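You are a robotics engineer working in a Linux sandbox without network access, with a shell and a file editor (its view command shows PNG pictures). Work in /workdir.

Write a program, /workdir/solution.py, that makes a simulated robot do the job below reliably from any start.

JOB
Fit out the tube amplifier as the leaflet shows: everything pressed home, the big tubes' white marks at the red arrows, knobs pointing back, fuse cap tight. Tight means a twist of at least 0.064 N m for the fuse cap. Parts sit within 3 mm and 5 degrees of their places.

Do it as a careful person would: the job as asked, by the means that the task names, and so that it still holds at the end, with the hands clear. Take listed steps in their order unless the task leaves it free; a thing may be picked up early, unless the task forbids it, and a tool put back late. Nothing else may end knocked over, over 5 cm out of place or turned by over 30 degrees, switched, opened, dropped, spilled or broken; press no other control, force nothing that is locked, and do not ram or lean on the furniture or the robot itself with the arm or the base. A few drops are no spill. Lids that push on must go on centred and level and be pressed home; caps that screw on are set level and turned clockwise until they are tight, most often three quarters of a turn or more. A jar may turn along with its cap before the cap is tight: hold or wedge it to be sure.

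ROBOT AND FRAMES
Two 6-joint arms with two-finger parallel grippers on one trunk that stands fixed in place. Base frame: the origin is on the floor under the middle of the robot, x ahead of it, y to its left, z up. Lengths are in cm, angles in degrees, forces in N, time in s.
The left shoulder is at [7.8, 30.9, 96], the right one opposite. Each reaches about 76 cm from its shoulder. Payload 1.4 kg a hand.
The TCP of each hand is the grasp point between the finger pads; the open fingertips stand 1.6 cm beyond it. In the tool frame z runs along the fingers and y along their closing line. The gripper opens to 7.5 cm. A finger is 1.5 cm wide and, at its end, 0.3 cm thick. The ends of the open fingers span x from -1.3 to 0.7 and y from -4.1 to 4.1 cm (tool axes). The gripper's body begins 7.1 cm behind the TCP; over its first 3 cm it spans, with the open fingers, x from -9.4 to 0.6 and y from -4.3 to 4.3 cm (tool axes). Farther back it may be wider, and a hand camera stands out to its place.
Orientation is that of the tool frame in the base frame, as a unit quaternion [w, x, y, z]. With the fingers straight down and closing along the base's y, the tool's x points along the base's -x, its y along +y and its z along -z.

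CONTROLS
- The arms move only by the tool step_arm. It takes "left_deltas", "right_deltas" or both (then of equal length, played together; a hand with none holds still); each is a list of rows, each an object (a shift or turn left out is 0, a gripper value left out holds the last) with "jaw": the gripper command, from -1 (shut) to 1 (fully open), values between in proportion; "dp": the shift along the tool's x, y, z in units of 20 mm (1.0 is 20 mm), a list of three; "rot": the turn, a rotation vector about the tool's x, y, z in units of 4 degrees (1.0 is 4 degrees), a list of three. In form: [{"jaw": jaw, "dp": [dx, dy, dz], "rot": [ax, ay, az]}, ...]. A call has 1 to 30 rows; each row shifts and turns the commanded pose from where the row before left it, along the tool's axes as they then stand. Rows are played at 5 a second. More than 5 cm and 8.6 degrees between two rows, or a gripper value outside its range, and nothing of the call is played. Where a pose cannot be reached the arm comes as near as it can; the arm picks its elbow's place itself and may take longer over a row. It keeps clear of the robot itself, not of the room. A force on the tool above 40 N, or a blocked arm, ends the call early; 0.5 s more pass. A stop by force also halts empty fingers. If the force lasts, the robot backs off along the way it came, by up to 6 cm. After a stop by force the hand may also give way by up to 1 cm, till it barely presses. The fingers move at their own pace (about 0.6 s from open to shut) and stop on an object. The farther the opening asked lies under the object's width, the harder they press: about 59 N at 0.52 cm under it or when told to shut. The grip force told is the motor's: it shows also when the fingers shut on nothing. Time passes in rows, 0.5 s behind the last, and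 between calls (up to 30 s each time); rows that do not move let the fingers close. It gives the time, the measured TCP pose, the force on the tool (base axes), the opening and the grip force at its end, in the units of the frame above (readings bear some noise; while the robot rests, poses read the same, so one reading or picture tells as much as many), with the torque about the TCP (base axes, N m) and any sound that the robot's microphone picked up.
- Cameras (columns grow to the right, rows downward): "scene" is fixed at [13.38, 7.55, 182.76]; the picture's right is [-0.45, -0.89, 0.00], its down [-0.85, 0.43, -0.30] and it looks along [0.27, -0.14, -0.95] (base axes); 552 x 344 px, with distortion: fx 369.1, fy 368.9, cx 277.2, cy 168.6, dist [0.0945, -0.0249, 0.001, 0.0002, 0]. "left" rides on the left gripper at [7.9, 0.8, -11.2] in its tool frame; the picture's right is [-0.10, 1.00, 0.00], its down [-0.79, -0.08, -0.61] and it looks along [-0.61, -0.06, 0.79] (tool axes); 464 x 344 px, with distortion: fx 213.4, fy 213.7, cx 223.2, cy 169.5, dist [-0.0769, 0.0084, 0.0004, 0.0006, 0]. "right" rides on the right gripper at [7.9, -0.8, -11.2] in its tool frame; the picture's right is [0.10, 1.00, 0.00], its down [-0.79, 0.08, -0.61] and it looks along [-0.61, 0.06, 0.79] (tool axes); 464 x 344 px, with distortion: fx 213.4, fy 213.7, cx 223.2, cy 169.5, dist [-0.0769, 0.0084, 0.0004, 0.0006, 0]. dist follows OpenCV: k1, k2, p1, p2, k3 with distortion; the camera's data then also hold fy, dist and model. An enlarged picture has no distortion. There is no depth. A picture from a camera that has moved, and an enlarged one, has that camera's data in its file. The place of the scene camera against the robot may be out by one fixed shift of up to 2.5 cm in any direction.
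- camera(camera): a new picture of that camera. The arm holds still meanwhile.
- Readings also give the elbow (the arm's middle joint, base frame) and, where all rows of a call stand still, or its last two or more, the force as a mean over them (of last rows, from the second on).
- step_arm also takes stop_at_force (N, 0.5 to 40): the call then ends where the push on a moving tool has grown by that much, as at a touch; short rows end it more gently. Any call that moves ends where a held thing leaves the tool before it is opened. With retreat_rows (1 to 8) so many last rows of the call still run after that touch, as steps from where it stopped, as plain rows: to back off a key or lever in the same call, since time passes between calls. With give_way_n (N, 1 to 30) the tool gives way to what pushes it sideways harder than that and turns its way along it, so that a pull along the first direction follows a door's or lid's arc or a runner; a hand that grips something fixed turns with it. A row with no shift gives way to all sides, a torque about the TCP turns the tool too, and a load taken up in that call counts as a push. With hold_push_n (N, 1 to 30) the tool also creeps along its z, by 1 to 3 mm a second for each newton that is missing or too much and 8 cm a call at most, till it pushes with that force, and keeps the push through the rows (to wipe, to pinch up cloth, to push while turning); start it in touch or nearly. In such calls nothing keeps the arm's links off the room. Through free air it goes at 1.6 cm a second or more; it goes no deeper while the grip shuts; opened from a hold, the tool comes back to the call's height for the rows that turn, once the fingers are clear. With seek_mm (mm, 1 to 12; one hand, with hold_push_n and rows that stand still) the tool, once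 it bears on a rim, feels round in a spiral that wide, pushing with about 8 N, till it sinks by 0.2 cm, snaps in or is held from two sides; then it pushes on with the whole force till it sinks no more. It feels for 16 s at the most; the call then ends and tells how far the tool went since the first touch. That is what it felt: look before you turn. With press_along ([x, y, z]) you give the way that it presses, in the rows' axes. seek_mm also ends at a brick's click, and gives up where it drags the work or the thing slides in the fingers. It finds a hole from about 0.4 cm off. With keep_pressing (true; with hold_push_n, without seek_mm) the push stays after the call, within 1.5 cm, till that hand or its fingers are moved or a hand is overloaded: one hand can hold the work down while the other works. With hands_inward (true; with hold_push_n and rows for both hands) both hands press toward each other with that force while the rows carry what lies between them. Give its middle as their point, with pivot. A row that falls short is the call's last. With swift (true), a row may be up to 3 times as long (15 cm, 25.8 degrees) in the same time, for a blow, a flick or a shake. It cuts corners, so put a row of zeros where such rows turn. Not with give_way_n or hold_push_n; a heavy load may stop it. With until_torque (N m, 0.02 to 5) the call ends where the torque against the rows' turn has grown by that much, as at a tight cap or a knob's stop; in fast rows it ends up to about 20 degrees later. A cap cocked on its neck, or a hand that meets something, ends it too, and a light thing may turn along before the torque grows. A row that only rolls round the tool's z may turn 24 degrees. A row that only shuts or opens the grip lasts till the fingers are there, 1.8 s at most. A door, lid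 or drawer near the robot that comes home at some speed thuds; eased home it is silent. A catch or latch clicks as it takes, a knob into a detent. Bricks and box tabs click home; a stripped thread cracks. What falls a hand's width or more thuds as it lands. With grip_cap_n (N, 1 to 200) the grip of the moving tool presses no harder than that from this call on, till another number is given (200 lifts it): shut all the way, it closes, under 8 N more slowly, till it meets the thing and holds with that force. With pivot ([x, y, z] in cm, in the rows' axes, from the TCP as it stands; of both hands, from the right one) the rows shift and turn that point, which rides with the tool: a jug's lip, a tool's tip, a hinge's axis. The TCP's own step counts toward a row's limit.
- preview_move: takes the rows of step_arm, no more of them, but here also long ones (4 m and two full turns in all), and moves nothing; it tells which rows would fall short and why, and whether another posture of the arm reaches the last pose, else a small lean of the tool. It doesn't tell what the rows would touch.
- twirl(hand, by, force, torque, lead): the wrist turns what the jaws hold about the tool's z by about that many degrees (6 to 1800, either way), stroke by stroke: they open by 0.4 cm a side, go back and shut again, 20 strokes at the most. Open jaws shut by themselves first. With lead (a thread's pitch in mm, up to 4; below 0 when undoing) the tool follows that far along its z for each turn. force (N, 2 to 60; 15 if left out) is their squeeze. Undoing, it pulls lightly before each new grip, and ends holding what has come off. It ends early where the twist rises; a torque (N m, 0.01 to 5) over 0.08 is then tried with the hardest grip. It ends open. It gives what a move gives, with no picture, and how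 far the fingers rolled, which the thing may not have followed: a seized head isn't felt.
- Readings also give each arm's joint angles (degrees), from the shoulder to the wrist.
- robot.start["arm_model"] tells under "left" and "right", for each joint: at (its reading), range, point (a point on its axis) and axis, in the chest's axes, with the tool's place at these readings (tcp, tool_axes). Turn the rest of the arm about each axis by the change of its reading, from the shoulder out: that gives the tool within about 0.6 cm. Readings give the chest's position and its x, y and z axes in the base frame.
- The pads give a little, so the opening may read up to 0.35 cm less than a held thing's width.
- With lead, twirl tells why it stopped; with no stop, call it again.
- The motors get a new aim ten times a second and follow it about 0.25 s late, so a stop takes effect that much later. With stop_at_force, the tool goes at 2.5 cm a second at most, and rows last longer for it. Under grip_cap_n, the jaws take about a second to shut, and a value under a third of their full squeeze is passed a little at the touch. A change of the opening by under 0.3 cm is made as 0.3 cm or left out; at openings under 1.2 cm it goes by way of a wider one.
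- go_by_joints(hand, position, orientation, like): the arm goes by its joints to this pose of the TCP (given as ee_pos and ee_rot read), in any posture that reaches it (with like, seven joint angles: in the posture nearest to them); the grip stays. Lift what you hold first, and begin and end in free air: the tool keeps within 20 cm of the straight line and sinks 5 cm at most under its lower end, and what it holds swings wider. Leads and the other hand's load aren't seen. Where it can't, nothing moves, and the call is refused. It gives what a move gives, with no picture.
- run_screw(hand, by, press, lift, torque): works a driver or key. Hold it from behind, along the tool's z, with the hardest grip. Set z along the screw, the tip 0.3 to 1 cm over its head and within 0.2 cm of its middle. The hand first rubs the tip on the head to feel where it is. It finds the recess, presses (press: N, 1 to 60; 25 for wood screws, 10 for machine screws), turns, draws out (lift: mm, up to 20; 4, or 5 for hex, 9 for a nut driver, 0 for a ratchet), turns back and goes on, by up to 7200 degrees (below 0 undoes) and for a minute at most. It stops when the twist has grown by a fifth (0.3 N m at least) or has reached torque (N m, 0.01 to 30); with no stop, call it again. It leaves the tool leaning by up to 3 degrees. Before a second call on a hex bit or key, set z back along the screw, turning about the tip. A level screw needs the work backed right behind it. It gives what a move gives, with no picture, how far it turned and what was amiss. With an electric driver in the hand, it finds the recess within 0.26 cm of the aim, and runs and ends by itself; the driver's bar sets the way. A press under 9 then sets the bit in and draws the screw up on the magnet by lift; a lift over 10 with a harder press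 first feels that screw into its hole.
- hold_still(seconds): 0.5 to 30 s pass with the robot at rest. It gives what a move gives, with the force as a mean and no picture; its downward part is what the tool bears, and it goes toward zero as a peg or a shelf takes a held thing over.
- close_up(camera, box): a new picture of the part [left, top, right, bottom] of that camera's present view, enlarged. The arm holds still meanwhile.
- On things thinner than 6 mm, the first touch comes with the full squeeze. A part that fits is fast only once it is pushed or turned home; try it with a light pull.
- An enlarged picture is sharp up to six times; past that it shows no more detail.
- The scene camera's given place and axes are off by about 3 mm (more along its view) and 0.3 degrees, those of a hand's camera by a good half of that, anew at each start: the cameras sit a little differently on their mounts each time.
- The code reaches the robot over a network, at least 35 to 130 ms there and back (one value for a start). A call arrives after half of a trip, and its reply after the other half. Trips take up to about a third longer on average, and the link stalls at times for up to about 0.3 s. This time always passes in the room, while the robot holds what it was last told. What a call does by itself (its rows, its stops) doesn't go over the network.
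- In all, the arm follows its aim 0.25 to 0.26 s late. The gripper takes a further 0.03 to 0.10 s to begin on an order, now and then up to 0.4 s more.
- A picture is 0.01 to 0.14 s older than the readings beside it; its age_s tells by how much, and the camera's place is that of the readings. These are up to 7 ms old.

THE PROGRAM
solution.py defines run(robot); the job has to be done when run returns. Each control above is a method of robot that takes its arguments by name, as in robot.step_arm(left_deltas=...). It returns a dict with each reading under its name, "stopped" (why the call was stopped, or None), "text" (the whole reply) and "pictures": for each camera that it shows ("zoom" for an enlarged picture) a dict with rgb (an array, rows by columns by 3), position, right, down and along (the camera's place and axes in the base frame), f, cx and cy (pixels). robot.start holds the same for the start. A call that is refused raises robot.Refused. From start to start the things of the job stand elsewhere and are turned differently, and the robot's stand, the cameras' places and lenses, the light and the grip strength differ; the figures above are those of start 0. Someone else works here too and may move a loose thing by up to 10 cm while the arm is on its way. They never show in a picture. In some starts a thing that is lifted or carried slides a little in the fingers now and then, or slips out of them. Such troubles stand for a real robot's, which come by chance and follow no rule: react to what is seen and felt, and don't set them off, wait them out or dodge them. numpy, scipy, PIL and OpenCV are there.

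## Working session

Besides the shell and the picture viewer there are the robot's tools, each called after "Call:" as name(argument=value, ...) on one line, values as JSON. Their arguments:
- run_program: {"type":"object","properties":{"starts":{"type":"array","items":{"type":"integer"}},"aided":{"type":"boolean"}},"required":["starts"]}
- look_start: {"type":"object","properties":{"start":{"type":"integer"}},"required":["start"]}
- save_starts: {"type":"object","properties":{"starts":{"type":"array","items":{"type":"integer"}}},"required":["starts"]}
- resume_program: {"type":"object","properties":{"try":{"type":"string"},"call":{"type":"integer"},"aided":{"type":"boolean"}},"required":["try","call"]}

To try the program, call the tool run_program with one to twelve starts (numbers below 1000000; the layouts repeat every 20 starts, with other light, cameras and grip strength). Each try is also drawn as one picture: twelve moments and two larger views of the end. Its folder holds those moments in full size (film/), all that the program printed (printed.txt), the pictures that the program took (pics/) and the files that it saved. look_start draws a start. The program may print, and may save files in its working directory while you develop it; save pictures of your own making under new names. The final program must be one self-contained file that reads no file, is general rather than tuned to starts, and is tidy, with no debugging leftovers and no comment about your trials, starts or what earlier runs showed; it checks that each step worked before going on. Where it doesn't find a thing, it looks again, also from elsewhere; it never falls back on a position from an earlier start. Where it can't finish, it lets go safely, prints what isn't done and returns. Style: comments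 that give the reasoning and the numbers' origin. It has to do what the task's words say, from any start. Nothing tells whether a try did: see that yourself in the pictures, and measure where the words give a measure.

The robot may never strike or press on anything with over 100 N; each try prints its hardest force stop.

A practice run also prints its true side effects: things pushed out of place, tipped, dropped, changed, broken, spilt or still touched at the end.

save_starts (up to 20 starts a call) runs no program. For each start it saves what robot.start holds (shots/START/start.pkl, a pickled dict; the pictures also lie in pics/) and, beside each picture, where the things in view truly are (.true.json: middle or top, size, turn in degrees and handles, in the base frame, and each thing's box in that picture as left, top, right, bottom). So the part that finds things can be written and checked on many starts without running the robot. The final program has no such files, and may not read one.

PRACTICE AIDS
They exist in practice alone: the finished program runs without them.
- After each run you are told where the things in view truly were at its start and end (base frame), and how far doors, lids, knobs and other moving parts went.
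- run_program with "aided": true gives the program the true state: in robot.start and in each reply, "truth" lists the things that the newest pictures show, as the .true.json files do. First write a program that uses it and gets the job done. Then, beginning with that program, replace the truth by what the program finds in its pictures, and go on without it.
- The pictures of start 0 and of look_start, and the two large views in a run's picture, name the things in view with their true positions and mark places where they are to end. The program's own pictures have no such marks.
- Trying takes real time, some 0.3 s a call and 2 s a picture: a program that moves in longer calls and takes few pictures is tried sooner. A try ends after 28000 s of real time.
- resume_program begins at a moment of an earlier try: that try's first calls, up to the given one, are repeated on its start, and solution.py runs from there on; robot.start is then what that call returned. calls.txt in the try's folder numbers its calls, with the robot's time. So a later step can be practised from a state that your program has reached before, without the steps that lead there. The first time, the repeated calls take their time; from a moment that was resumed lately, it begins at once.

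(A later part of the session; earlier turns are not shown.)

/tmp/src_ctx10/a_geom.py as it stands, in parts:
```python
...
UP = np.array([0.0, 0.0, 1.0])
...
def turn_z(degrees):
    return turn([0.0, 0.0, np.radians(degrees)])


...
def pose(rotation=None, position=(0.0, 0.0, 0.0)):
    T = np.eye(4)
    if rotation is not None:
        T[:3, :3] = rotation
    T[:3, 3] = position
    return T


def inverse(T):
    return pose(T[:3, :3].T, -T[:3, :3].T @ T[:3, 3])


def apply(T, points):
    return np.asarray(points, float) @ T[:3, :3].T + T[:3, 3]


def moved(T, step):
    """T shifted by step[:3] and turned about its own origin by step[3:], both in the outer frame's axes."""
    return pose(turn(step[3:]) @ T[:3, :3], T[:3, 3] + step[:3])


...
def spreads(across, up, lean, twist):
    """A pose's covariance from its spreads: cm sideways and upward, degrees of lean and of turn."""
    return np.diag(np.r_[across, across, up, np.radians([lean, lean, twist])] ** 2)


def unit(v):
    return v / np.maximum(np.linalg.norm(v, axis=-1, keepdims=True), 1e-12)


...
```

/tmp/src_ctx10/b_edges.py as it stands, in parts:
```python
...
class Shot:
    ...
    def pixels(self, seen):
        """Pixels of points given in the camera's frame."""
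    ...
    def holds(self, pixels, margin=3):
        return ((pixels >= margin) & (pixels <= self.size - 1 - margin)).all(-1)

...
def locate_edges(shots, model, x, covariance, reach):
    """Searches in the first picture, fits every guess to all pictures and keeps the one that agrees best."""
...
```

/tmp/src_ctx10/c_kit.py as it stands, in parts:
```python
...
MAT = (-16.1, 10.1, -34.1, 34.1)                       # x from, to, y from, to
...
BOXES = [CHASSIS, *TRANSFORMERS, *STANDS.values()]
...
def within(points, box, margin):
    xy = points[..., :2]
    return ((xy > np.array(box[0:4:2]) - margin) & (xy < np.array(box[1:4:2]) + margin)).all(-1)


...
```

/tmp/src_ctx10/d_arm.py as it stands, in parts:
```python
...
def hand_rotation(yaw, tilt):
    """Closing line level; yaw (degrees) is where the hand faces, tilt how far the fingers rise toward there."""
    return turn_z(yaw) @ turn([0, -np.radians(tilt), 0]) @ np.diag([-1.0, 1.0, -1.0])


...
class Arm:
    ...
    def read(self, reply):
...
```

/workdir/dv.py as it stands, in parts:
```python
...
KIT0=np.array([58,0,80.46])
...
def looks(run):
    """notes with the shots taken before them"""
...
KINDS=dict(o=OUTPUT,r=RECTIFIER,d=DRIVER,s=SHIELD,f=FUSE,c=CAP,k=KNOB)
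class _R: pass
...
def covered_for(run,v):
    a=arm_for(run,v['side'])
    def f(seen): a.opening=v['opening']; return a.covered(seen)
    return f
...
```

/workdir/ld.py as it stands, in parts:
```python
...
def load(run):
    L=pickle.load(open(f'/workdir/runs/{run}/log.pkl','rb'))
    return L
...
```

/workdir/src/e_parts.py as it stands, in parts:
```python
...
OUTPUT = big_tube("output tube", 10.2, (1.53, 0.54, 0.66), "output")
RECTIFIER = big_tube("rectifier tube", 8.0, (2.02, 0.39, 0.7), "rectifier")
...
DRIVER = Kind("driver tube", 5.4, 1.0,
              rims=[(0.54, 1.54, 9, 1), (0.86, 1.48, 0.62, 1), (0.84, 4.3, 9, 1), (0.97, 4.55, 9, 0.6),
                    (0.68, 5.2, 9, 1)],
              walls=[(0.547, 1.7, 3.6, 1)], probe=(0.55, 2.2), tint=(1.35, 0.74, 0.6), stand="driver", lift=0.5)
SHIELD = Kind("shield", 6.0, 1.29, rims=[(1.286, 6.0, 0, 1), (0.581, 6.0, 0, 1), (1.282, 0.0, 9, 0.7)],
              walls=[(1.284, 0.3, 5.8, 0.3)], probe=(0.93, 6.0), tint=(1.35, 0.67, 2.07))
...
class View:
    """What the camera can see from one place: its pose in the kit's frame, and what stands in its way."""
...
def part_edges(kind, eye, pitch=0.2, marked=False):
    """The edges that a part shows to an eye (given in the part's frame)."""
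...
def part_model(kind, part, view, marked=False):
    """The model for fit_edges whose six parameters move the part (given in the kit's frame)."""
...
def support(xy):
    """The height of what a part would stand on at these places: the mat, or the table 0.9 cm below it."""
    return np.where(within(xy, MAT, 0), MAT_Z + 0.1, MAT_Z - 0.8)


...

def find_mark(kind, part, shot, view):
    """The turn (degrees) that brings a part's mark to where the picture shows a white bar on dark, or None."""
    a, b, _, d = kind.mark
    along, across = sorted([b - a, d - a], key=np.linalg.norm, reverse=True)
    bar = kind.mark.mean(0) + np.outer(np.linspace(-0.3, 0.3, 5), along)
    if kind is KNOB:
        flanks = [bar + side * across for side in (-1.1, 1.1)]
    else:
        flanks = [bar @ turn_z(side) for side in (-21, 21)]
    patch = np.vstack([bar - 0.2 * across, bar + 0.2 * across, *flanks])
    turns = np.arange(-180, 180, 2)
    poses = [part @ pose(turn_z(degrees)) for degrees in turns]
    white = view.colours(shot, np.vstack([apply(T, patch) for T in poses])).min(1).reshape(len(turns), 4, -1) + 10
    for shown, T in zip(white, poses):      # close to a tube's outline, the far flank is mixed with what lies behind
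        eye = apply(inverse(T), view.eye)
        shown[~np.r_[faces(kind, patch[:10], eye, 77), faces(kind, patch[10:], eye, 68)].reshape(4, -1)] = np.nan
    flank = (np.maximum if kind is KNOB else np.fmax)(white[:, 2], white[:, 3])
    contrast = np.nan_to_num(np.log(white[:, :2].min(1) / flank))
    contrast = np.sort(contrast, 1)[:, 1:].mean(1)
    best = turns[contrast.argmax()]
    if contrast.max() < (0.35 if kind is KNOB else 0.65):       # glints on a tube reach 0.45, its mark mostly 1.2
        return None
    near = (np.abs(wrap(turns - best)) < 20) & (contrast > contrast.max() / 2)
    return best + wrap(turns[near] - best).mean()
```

View /workdir/v/a.png

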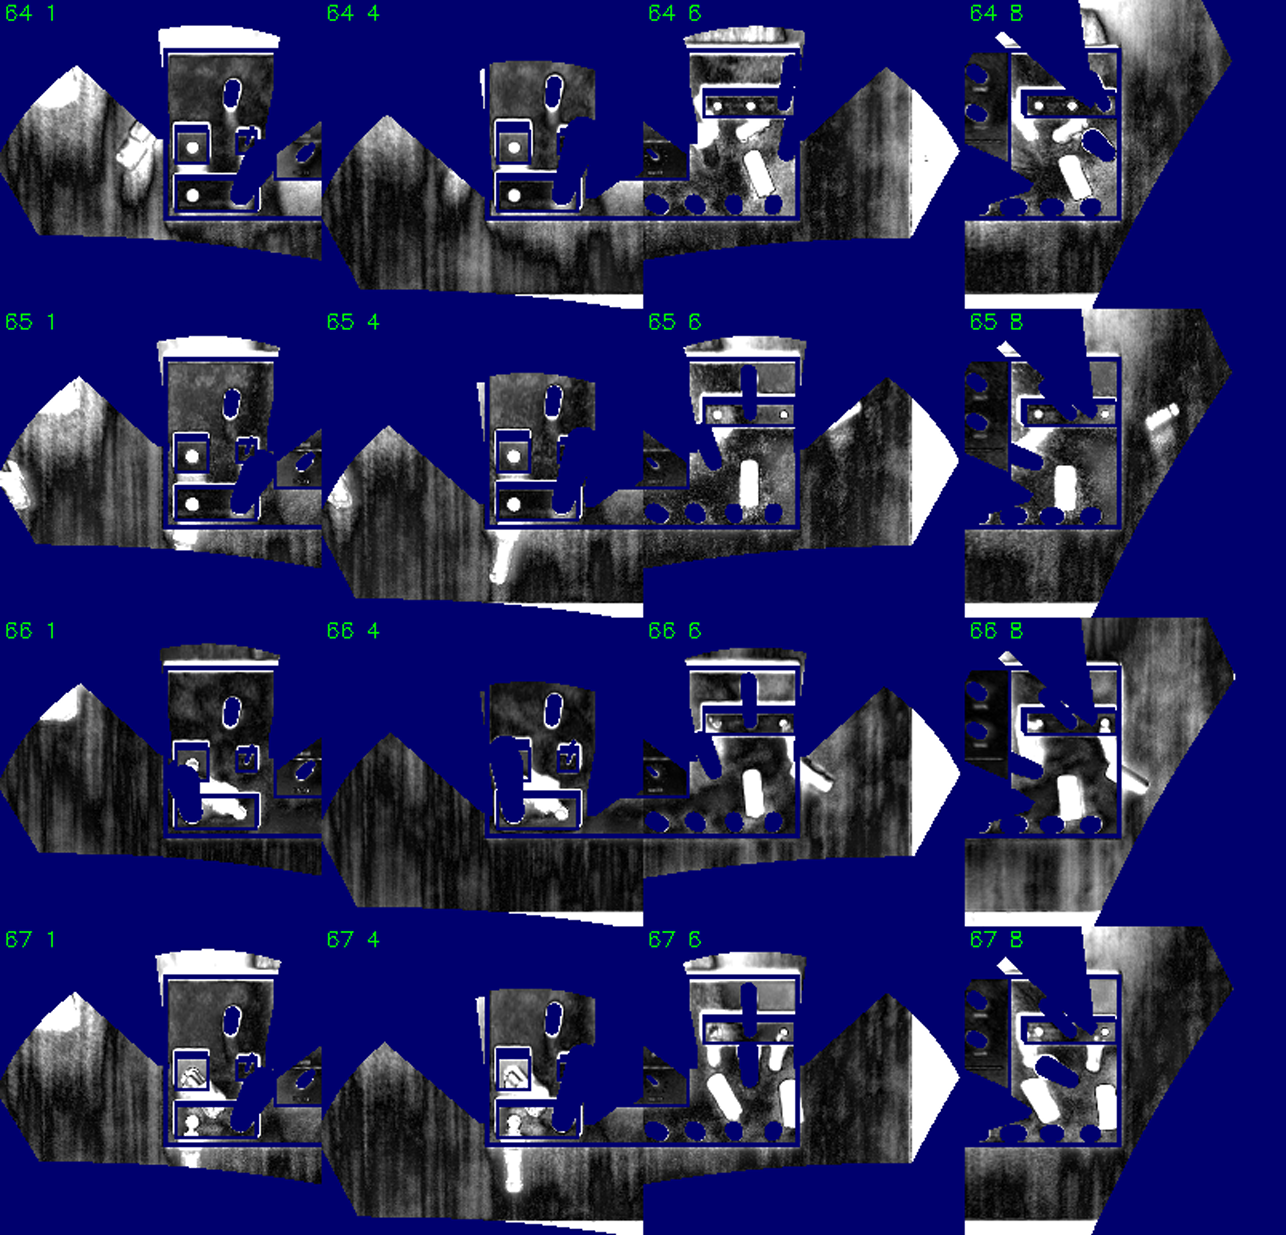

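```bash
cd /workdir && python3 - <<'E'
p='src/e_parts.py'; s=open(p).read()
a=s.index('def find_mark(')
s=s[:a]+'''def strange_ground(shot, view):
    """A 2.5 mm grid over table, mat, stands and chassis, and for each of its points whether it shows its surface's
    colour (-1), another (1), or can't be seen (0)."""
    xs, ys = np.arange(MAT[0] - 12, MAT[1] + 5, 0.25), np.arange(MAT[2] - 26, MAT[3] + 26, 0.25)
    grid = np.stack(np.meshgrid(xs, ys, [0.0], indexing="ij"), -1)[:, :, 0]
    grid[..., 2] = support(grid)
    for box in BOXES:
        grid[within(grid, box, 0), 2] = box[5]
    colours = np.log(np.array([view.colours(shot, row) for row in grid]) + 4)
    # Blue mat and wood differ from the grey parts by 0.3 or more in red over blue; shade counts for little.
    tones = np.dstack([(colours[..., 0] - colours[..., 2]) / 0.3, colours[..., 1] / 1.1])
    strange = np.zeros(grid.shape[:2], np.float32)
    for z in np.unique(grid[..., 2]):
        on = cv2.erode(np.uint8((grid[..., 2] == z) & np.isfinite(tones[..., 0])), np.ones((3, 3))) > 0
        if on.any():
            strange[on] = np.clip(4 * np.linalg.norm(tones[on] - np.median(tones[on], 0), axis=1) - 2.4, -1, 1)
    return grid, strange


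def fallen_candidates(shot, view, kind):
    """(middle, yaw of the axis) for the three bars of strange colour that look most like such a part lying."""
    grid, strange = strange_ground(shot, view)
    offsets = np.stack(np.meshgrid(*[np.arange(-7, 7.1, 0.25)] * 2, [0.0], indexing="ij"), -1)[:, :, 0]
    yaws, scores = np.arange(0, 180, 10), []
    for yaw in yaws:
        along, across, _ = np.moveaxis(np.abs(offsets @ turn_z(yaw)), 2, 0)
        out = np.maximum(along - kind.length / 2, across - 0.9 * kind.radius)
        bar, border = np.float32(out < 0), np.float32((out > 0.4) & (out < 1.2))
        scores.append(cv2.filter2D(strange, -1, bar / bar.sum() - 0.6 * border / border.sum()))
    score, found = np.max(scores, 0), []
    for _ in range(3):
        peak = np.unravel_index(score.argmax(), score.shape)
        if score[peak] < 0.45:
            break
        sight = grid[peak] - view.eye       # the ground is seen past the part, whose axis lies higher
        found.append((grid[peak] + sight * kind.radius / sight[2], yaws[np.array(scores)[:, *peak].argmax()]))
        score[np.linalg.norm(grid - grid[peak], axis=2) < 2.5] = 0
    return found


def fallen_search(kind, T, view):
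    """How widely a lying part is looked for: most along the line of sight and its axis, and in its slope."""
    axis, sight = T[:3, 2], unit(T[:3, 3] - view.eye)
    search = spreads(0.2, 0.2, 0.1, 0.1)
    search[:3, :3] += 0.6 ** 2 * (np.outer(sight, sight) + np.outer(axis, axis))
    for about, degrees in ((np.cross(UP, axis), 7), (UP, 5)):
        swing = np.radians(degrees) * np.r_[np.cross(about, -axis * kind.length / 2), about]
        search += np.outer(swing, swing)
    return search


def fallen_pose(kind, middle, yaw, shot, view):
    """(share of all its edges that are found, pose) for a part lying about here: either way round, level or with
    an end up on a stand."""
    found = []
    for R in (hand_rotation(yaw + end, tilt) for end in (0, 180) for tilt in (74, 90, 106)):
        T = pose(R, middle - kind.length / 2 * R[:, 2])
        fit = locate_edges([shot], part_model(kind, T, view), np.zeros(6), fallen_search(kind, T, view), 45)
        T = moved(T, fit.x)
        found.append((fit.hits / len(part_edges(kind, apply(inverse(T), view.eye))), T))
    return max(found, key=lambda entry: entry[0])


'''+s[a:]
s=s.replace("np.array(scores)[:, *peak].argmax()","np.argmax([each[peak] for each in scores])")
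open(p,'w').write(s)
E
cat > t54.py <<'E'
exec(open('dv.py').read())
import time,multiprocessing as mp
TN={OUTPUT:'output tube',RECTIFIER:'rectifier tube',DRIVER:'driver tube',SHIELD:'tube shield'}
def work(st):
    run='047_start%d'%st; L=load(run); V=[v for v in looks(run) if 'tiles' in v]; out=[]
    truth=[k['truth'] for n,k,o in L if n=='note' and k.get('tag')=='tiles']
    for i,v in enumerate(V):
        allt={}
        for T in truth[:5] if i<5 else truth[5:]:
            for t in T or []:
                if t['name'] in TN.values() and t['tilt']>40 and t['centre'][2]>70: allt[t['name'],tuple(np.round(t['centre']))]=t
        view=View(v['camera'],v['posts'],covered_for(run,v))
        for kind in (OUTPUT,RECTIFIER) if i<5 else (DRIVER,SHIELD):
            t0=time.process_time(); R=[]
            for rank,(m,yaw) in enumerate(fallen_candidates(v['shots'][0],view,kind)):
                H=m+np.outer([-.5,0,.5],turn_z(yaw)[:,0])*kind.length
                shot=([s for s in v['shots'][1:]+v['tiles'] if s.holds(s.pixels(apply(view.inward,H)),15).all()]+v['shots'])[0]
                R.append((rank,m,yaw,*fallen_pose(kind,m,yaw,shot,view),shot.f[0]>300))
            out.append((st,i,kind.name,time.process_time()-t0,R,[t for t in allt.values() if t['name']==TN[kind]]))
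    return out
if __name__=='__main__':
    with mp.Pool(2) as P: O=sum(P.map(work,(64,65,66,67)),[])
    pickle.dump(O,open('/tmp/fallen.pkl','wb'))
E
cat > t55.py <<'E'
exec(open('dv.py').read())
KN={k.name:k for k in KINDS.values()}
O=pickle.load(open('/tmp/fallen.pkl','rb')); print('secs',np.mean([o[3] for o in O]),np.max([o[3] for o in O]))
seen={}
for st,i,name,t1,R,TT in O:
    kind=KN[name]
    for t in TT: seen.setdefault((st,name,tuple(t['centre']),t['tilt']),[])
    for rank,m,yaw,sh,U,z in R:
        c=apply(U,[0,0,kind.length/2])+KIT0-[0,0,.1]; tilt=np.degrees(np.arccos(U[2,2]))
        t=min(TT,key=lambda t:np.linalg.norm(c-t['centre'])) if TT else None
        if t and np.linalg.norm((m+KIT0-t['centre'])[:2])<2.5:
            seen[st,name,tuple(t['centre']),t['tilt']].append('%d%s#%d %.2f d%.1f>%.1f t%d y%d'%(i,'z' if z else '',rank,sh,np.linalg.norm((m+KIT0-t['centre'])[:2]),np.linalg.norm(c-t['centre']),tilt,np.degrees(np.arctan2(U[1,2],U[0,2]))))
        else: seen.setdefault((st,name,'false',0),[]).append('%.2f%s'%(sh,'z' if z else ''))
for k,v in seen.items(): print(k[0],k[1][:6],k[2],k[3],' | '.join(v if k[2]!='false' else sorted(v)[::-1][:3]+[str(len(v))]))
E
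time OMP_NUM_THREADS=1 timeout 570 python3 t54.py && python3 t55.py
```

```text
secs 1.4784335571375 1.801005534
64 output false 0 0.66 | 0.61 | 0.60 | 15
64 rectif (52.5, 38.0, 76.1) 92 1z#1 0.51 d1.6>2.0 t112 y-7 | 3#0 0.72 d1.8>0.4 t90 y146 | 3z#1 0.75 d0.9>0.6 t94 y144
64 rectif false 0 0.66 | 0.66 | 0.50z | 12
64 driver (56.1, -20.6, 77.1) 110 5z#1 0.60 d1.7>0.4 t99 y11 | 8z#2 0.83 d0.7>0.2 t114 y-148
64 driver (55.1, -27.1, 76.4) 90 5z#0 0.77 d0.1>0.5 t83 y124 | 6z#0 0.83 d0.3>1.4 t92 y-57 | 7z#0 0.68 d0.3>0.4 t79 y-49 | 8z#0 0.90 d0.4>1.0 t99 y-49 | 9z#0 0.81 d0.3>0.9 t89 y-60
64 driver false 0 0.76z | 0.74z | 0.69z | 8
64 shield (47.9, -28.1, 76.7) 90 5z#0 0.90 d0.4>0.1 t90 y-157 | 6z#0 0.88 d0.5>0.1 t89 y22 | 8z#0 1.04 d0.5>0.6 t98 y-159 | 9z#0 0.86 d0.6>2.3 t117 y13
64 shield false 0 0.83z | 0.82z | 0.80z | 11
65 output (37.8, 31.4, 76.5) 98 2z#0 0.81 d0.4>0.7 t95 y168 | 3z#0 0.79 d0.6>0.5 t94 y165 | 4z#2 0.86 d0.2>0.3 t98 y166
65 output false 0 0.66z | 0.61z | 0.59 | 12
65 rectif (48.2, 56.6, 76.1) 92 1#1 0.43 d1.4>1.1 t75 y91 | 4z#2 0.86 d0.3>0.4 t94 y-158
65 rectif false 0 0.69z | 0.66z | 0.61z | 13
65 driver (55.4, -21.8, 76.4) 90 8z#2 0.81 d0.4>0.3 t87 y133
65 driver (58.4, -40.6, 75.5) 90 5z#1 0.74 d0.2>0.4 t89 y120 | 7#2 0.65 d0.2>0.3 t92 y123 | 8z#0 0.82 d0.3>0.5 t89 y120
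65 driver false 0 0.72z | 0.63z | 0.62z | 11
65 shield (47.7, -26.6, 76.7) 90 5z#0 0.85 d0.6>2.4 t107 y-177 | 6z#0 0.96 d0.6>2.7 t108 y-179 | 7z#0 0.95 d0.5>0.3 t94 y-177 | 8z#0 0.84 d0.4>0.3 t90 y-179 | 9z#0 0.92 d1.0>0.7 t87 y0
65 shield false 0 0.90z | 0.81z | 0.78z | 10
66 output (47.9, 27.6, 78.5) 93 
66 output false 0 0.73 | 0.64 | 0.62z | 15
66 rectif false 0 0.73 | 0.62 | 0.62 | 15
66 driver (56.2, -21.0, 77.1) 111 8z#2 0.69 d0.7>1.6 t68 y-119
66 driver (55.6, -32.8, 76.9) 106 
66 driver false 0 0.72z | 0.65z | 0.63z | 14
66 shield (47.5, -27.2, 76.7) 90 5z#0 0.73 d0.8>0.2 t87 y6 | 6z#0 0.75 d0.8>3.6 t108 y5 | 7z#1 0.79 d0.6>0.2 t92 y-172 | 8z#0 0.92 d0.5>0.1 t92 y-174 | 9z#0 0.81 d1.2>1.9 t96 y-173
66 shield (50.4, -35.7, 76.4) 103 8z#2 0.86 d0.6>0.2 t73 y61
66 shield false 0 0.91z | 0.77z | 0.76z | 9
67 output (39.0, 30.0, 77.0) 104 2z#0 0.76 d0.6>0.2 t103 y-179 | 3z#0 0.71 d0.5>0.8 t100 y179 | 3z#2 0.45 d2.2>2.3 t64 y19
67 output false 0 0.59z | 0.59 | 0.57z | 12
67 rectif (48.9, 28.3, 78.6) 92 3z#2 0.51 d0.5>0.9 t79 y46
67 rectif false 0 0.68z | 0.65z | 0.65z | 14
67 driver (56.1, -21.4, 77.1) 110 
67 driver (55.5, -30.8, 76.8) 102 8z#1 0.82 d0.2>1.3 t107 y165 | 9z#2 0.79 d0.2>1.0 t89 y166
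67 driver false 0 0.68z | 0.64z | 0.61z | 13
67 shield (48.4, -23.1, 76.7) 90 5z#0 0.86 d0.4>0.0 t91 y-150 | 6z#0 0.85 d0.7>0.1 t88 y29 | 7z#0 0.94 d0.2>0.5 t88 y30 | 8z#1 0.89 d0.5>0.1 t87 y28 | 9z#0 0.79 d0.6>0.2 t88 y29
67 shield (47.4, -32.7, 76.7) 90 6z#1 0.88 d0.4>1.0 t83 y8 | 8z#0 0.99 d0.1>0.3 t91 y-172
67 shield false 0 0.79z | 0.77z | 0.73z | 8
real	1m1.250s
user	2m0.270s
sys	0m0.466s
```

```bash
cd /workdir; ls; wc -l src/*.py; cat build.sh; ls runs | tail -5; diff -rq src /tmp/src_ctx10
```

```text
__pycache__
build.sh
dev.py
devlog.py
dv.py
e1.py
e2.py
e3.py
e4.py
e5.py
e6.py
e7.py
exlib.py
kin.py
kv.py
ky.py
last.sh
ld.py
mock.py
mont.py
p.sh
pics
pics.py
plot.py
runs
sh.py
shots
sl.py
solution.py
src
st.sh
start0
t1.py
t10.py
t11.py
t12.py
t13.py
t14.py
t15.py
t16.py
t17.py
t18.py
t19.py
t2.py
t20.py
t21.py
t22.py
t23.py
t24.py
t25.py
t26.py
t27.py
t28.py
t29.py
t3.py
t30.py
t31.py
t32.py
t33.py
t34.py
t35.py
t36.py
t37.py
t38.py
t39.py
t4.py
t40.py
t41.py
t42.py
t43.py
t44.py
t45.py
t46.py
t47.py
t48.py
t49.py
t5.py
t50.py
t51.py
t52.py
t53.py
t54.py
t55.py
t56.py
t6.py
t7.py
t8.py
t9.py
tk.py
tv.sh
v
x1.py
x10.py
x11.py
x12.py
x13.py
x14.py
x2.py
x3.py
x4.py
x5.py
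x6.py
x7.py
x8.py
x9.py
    80 src/a_geom.py
   225 src/b_edges.py
   174 src/c_kit.py
   455 src/d_arm.py
   265 src/e_parts.py
    71 src/f_plan.py
   753 src/g_job.py
  2023 total
#!/bin/bash
# build.sh exp.py : src + dev logger + experiment;  no argument: the final program
cd /workdir
cat src/[a-z]_*.py > solution.py
if [ -n "$1" ]; then cat devlog.py "$@" >> solution.py; fi
python3 -m py_compile solution.py
046_start53
047_start64
047_start65
047_start66
047_start67
Files src/e_parts.py and /tmp/src_ctx10/e_parts.py differ
```

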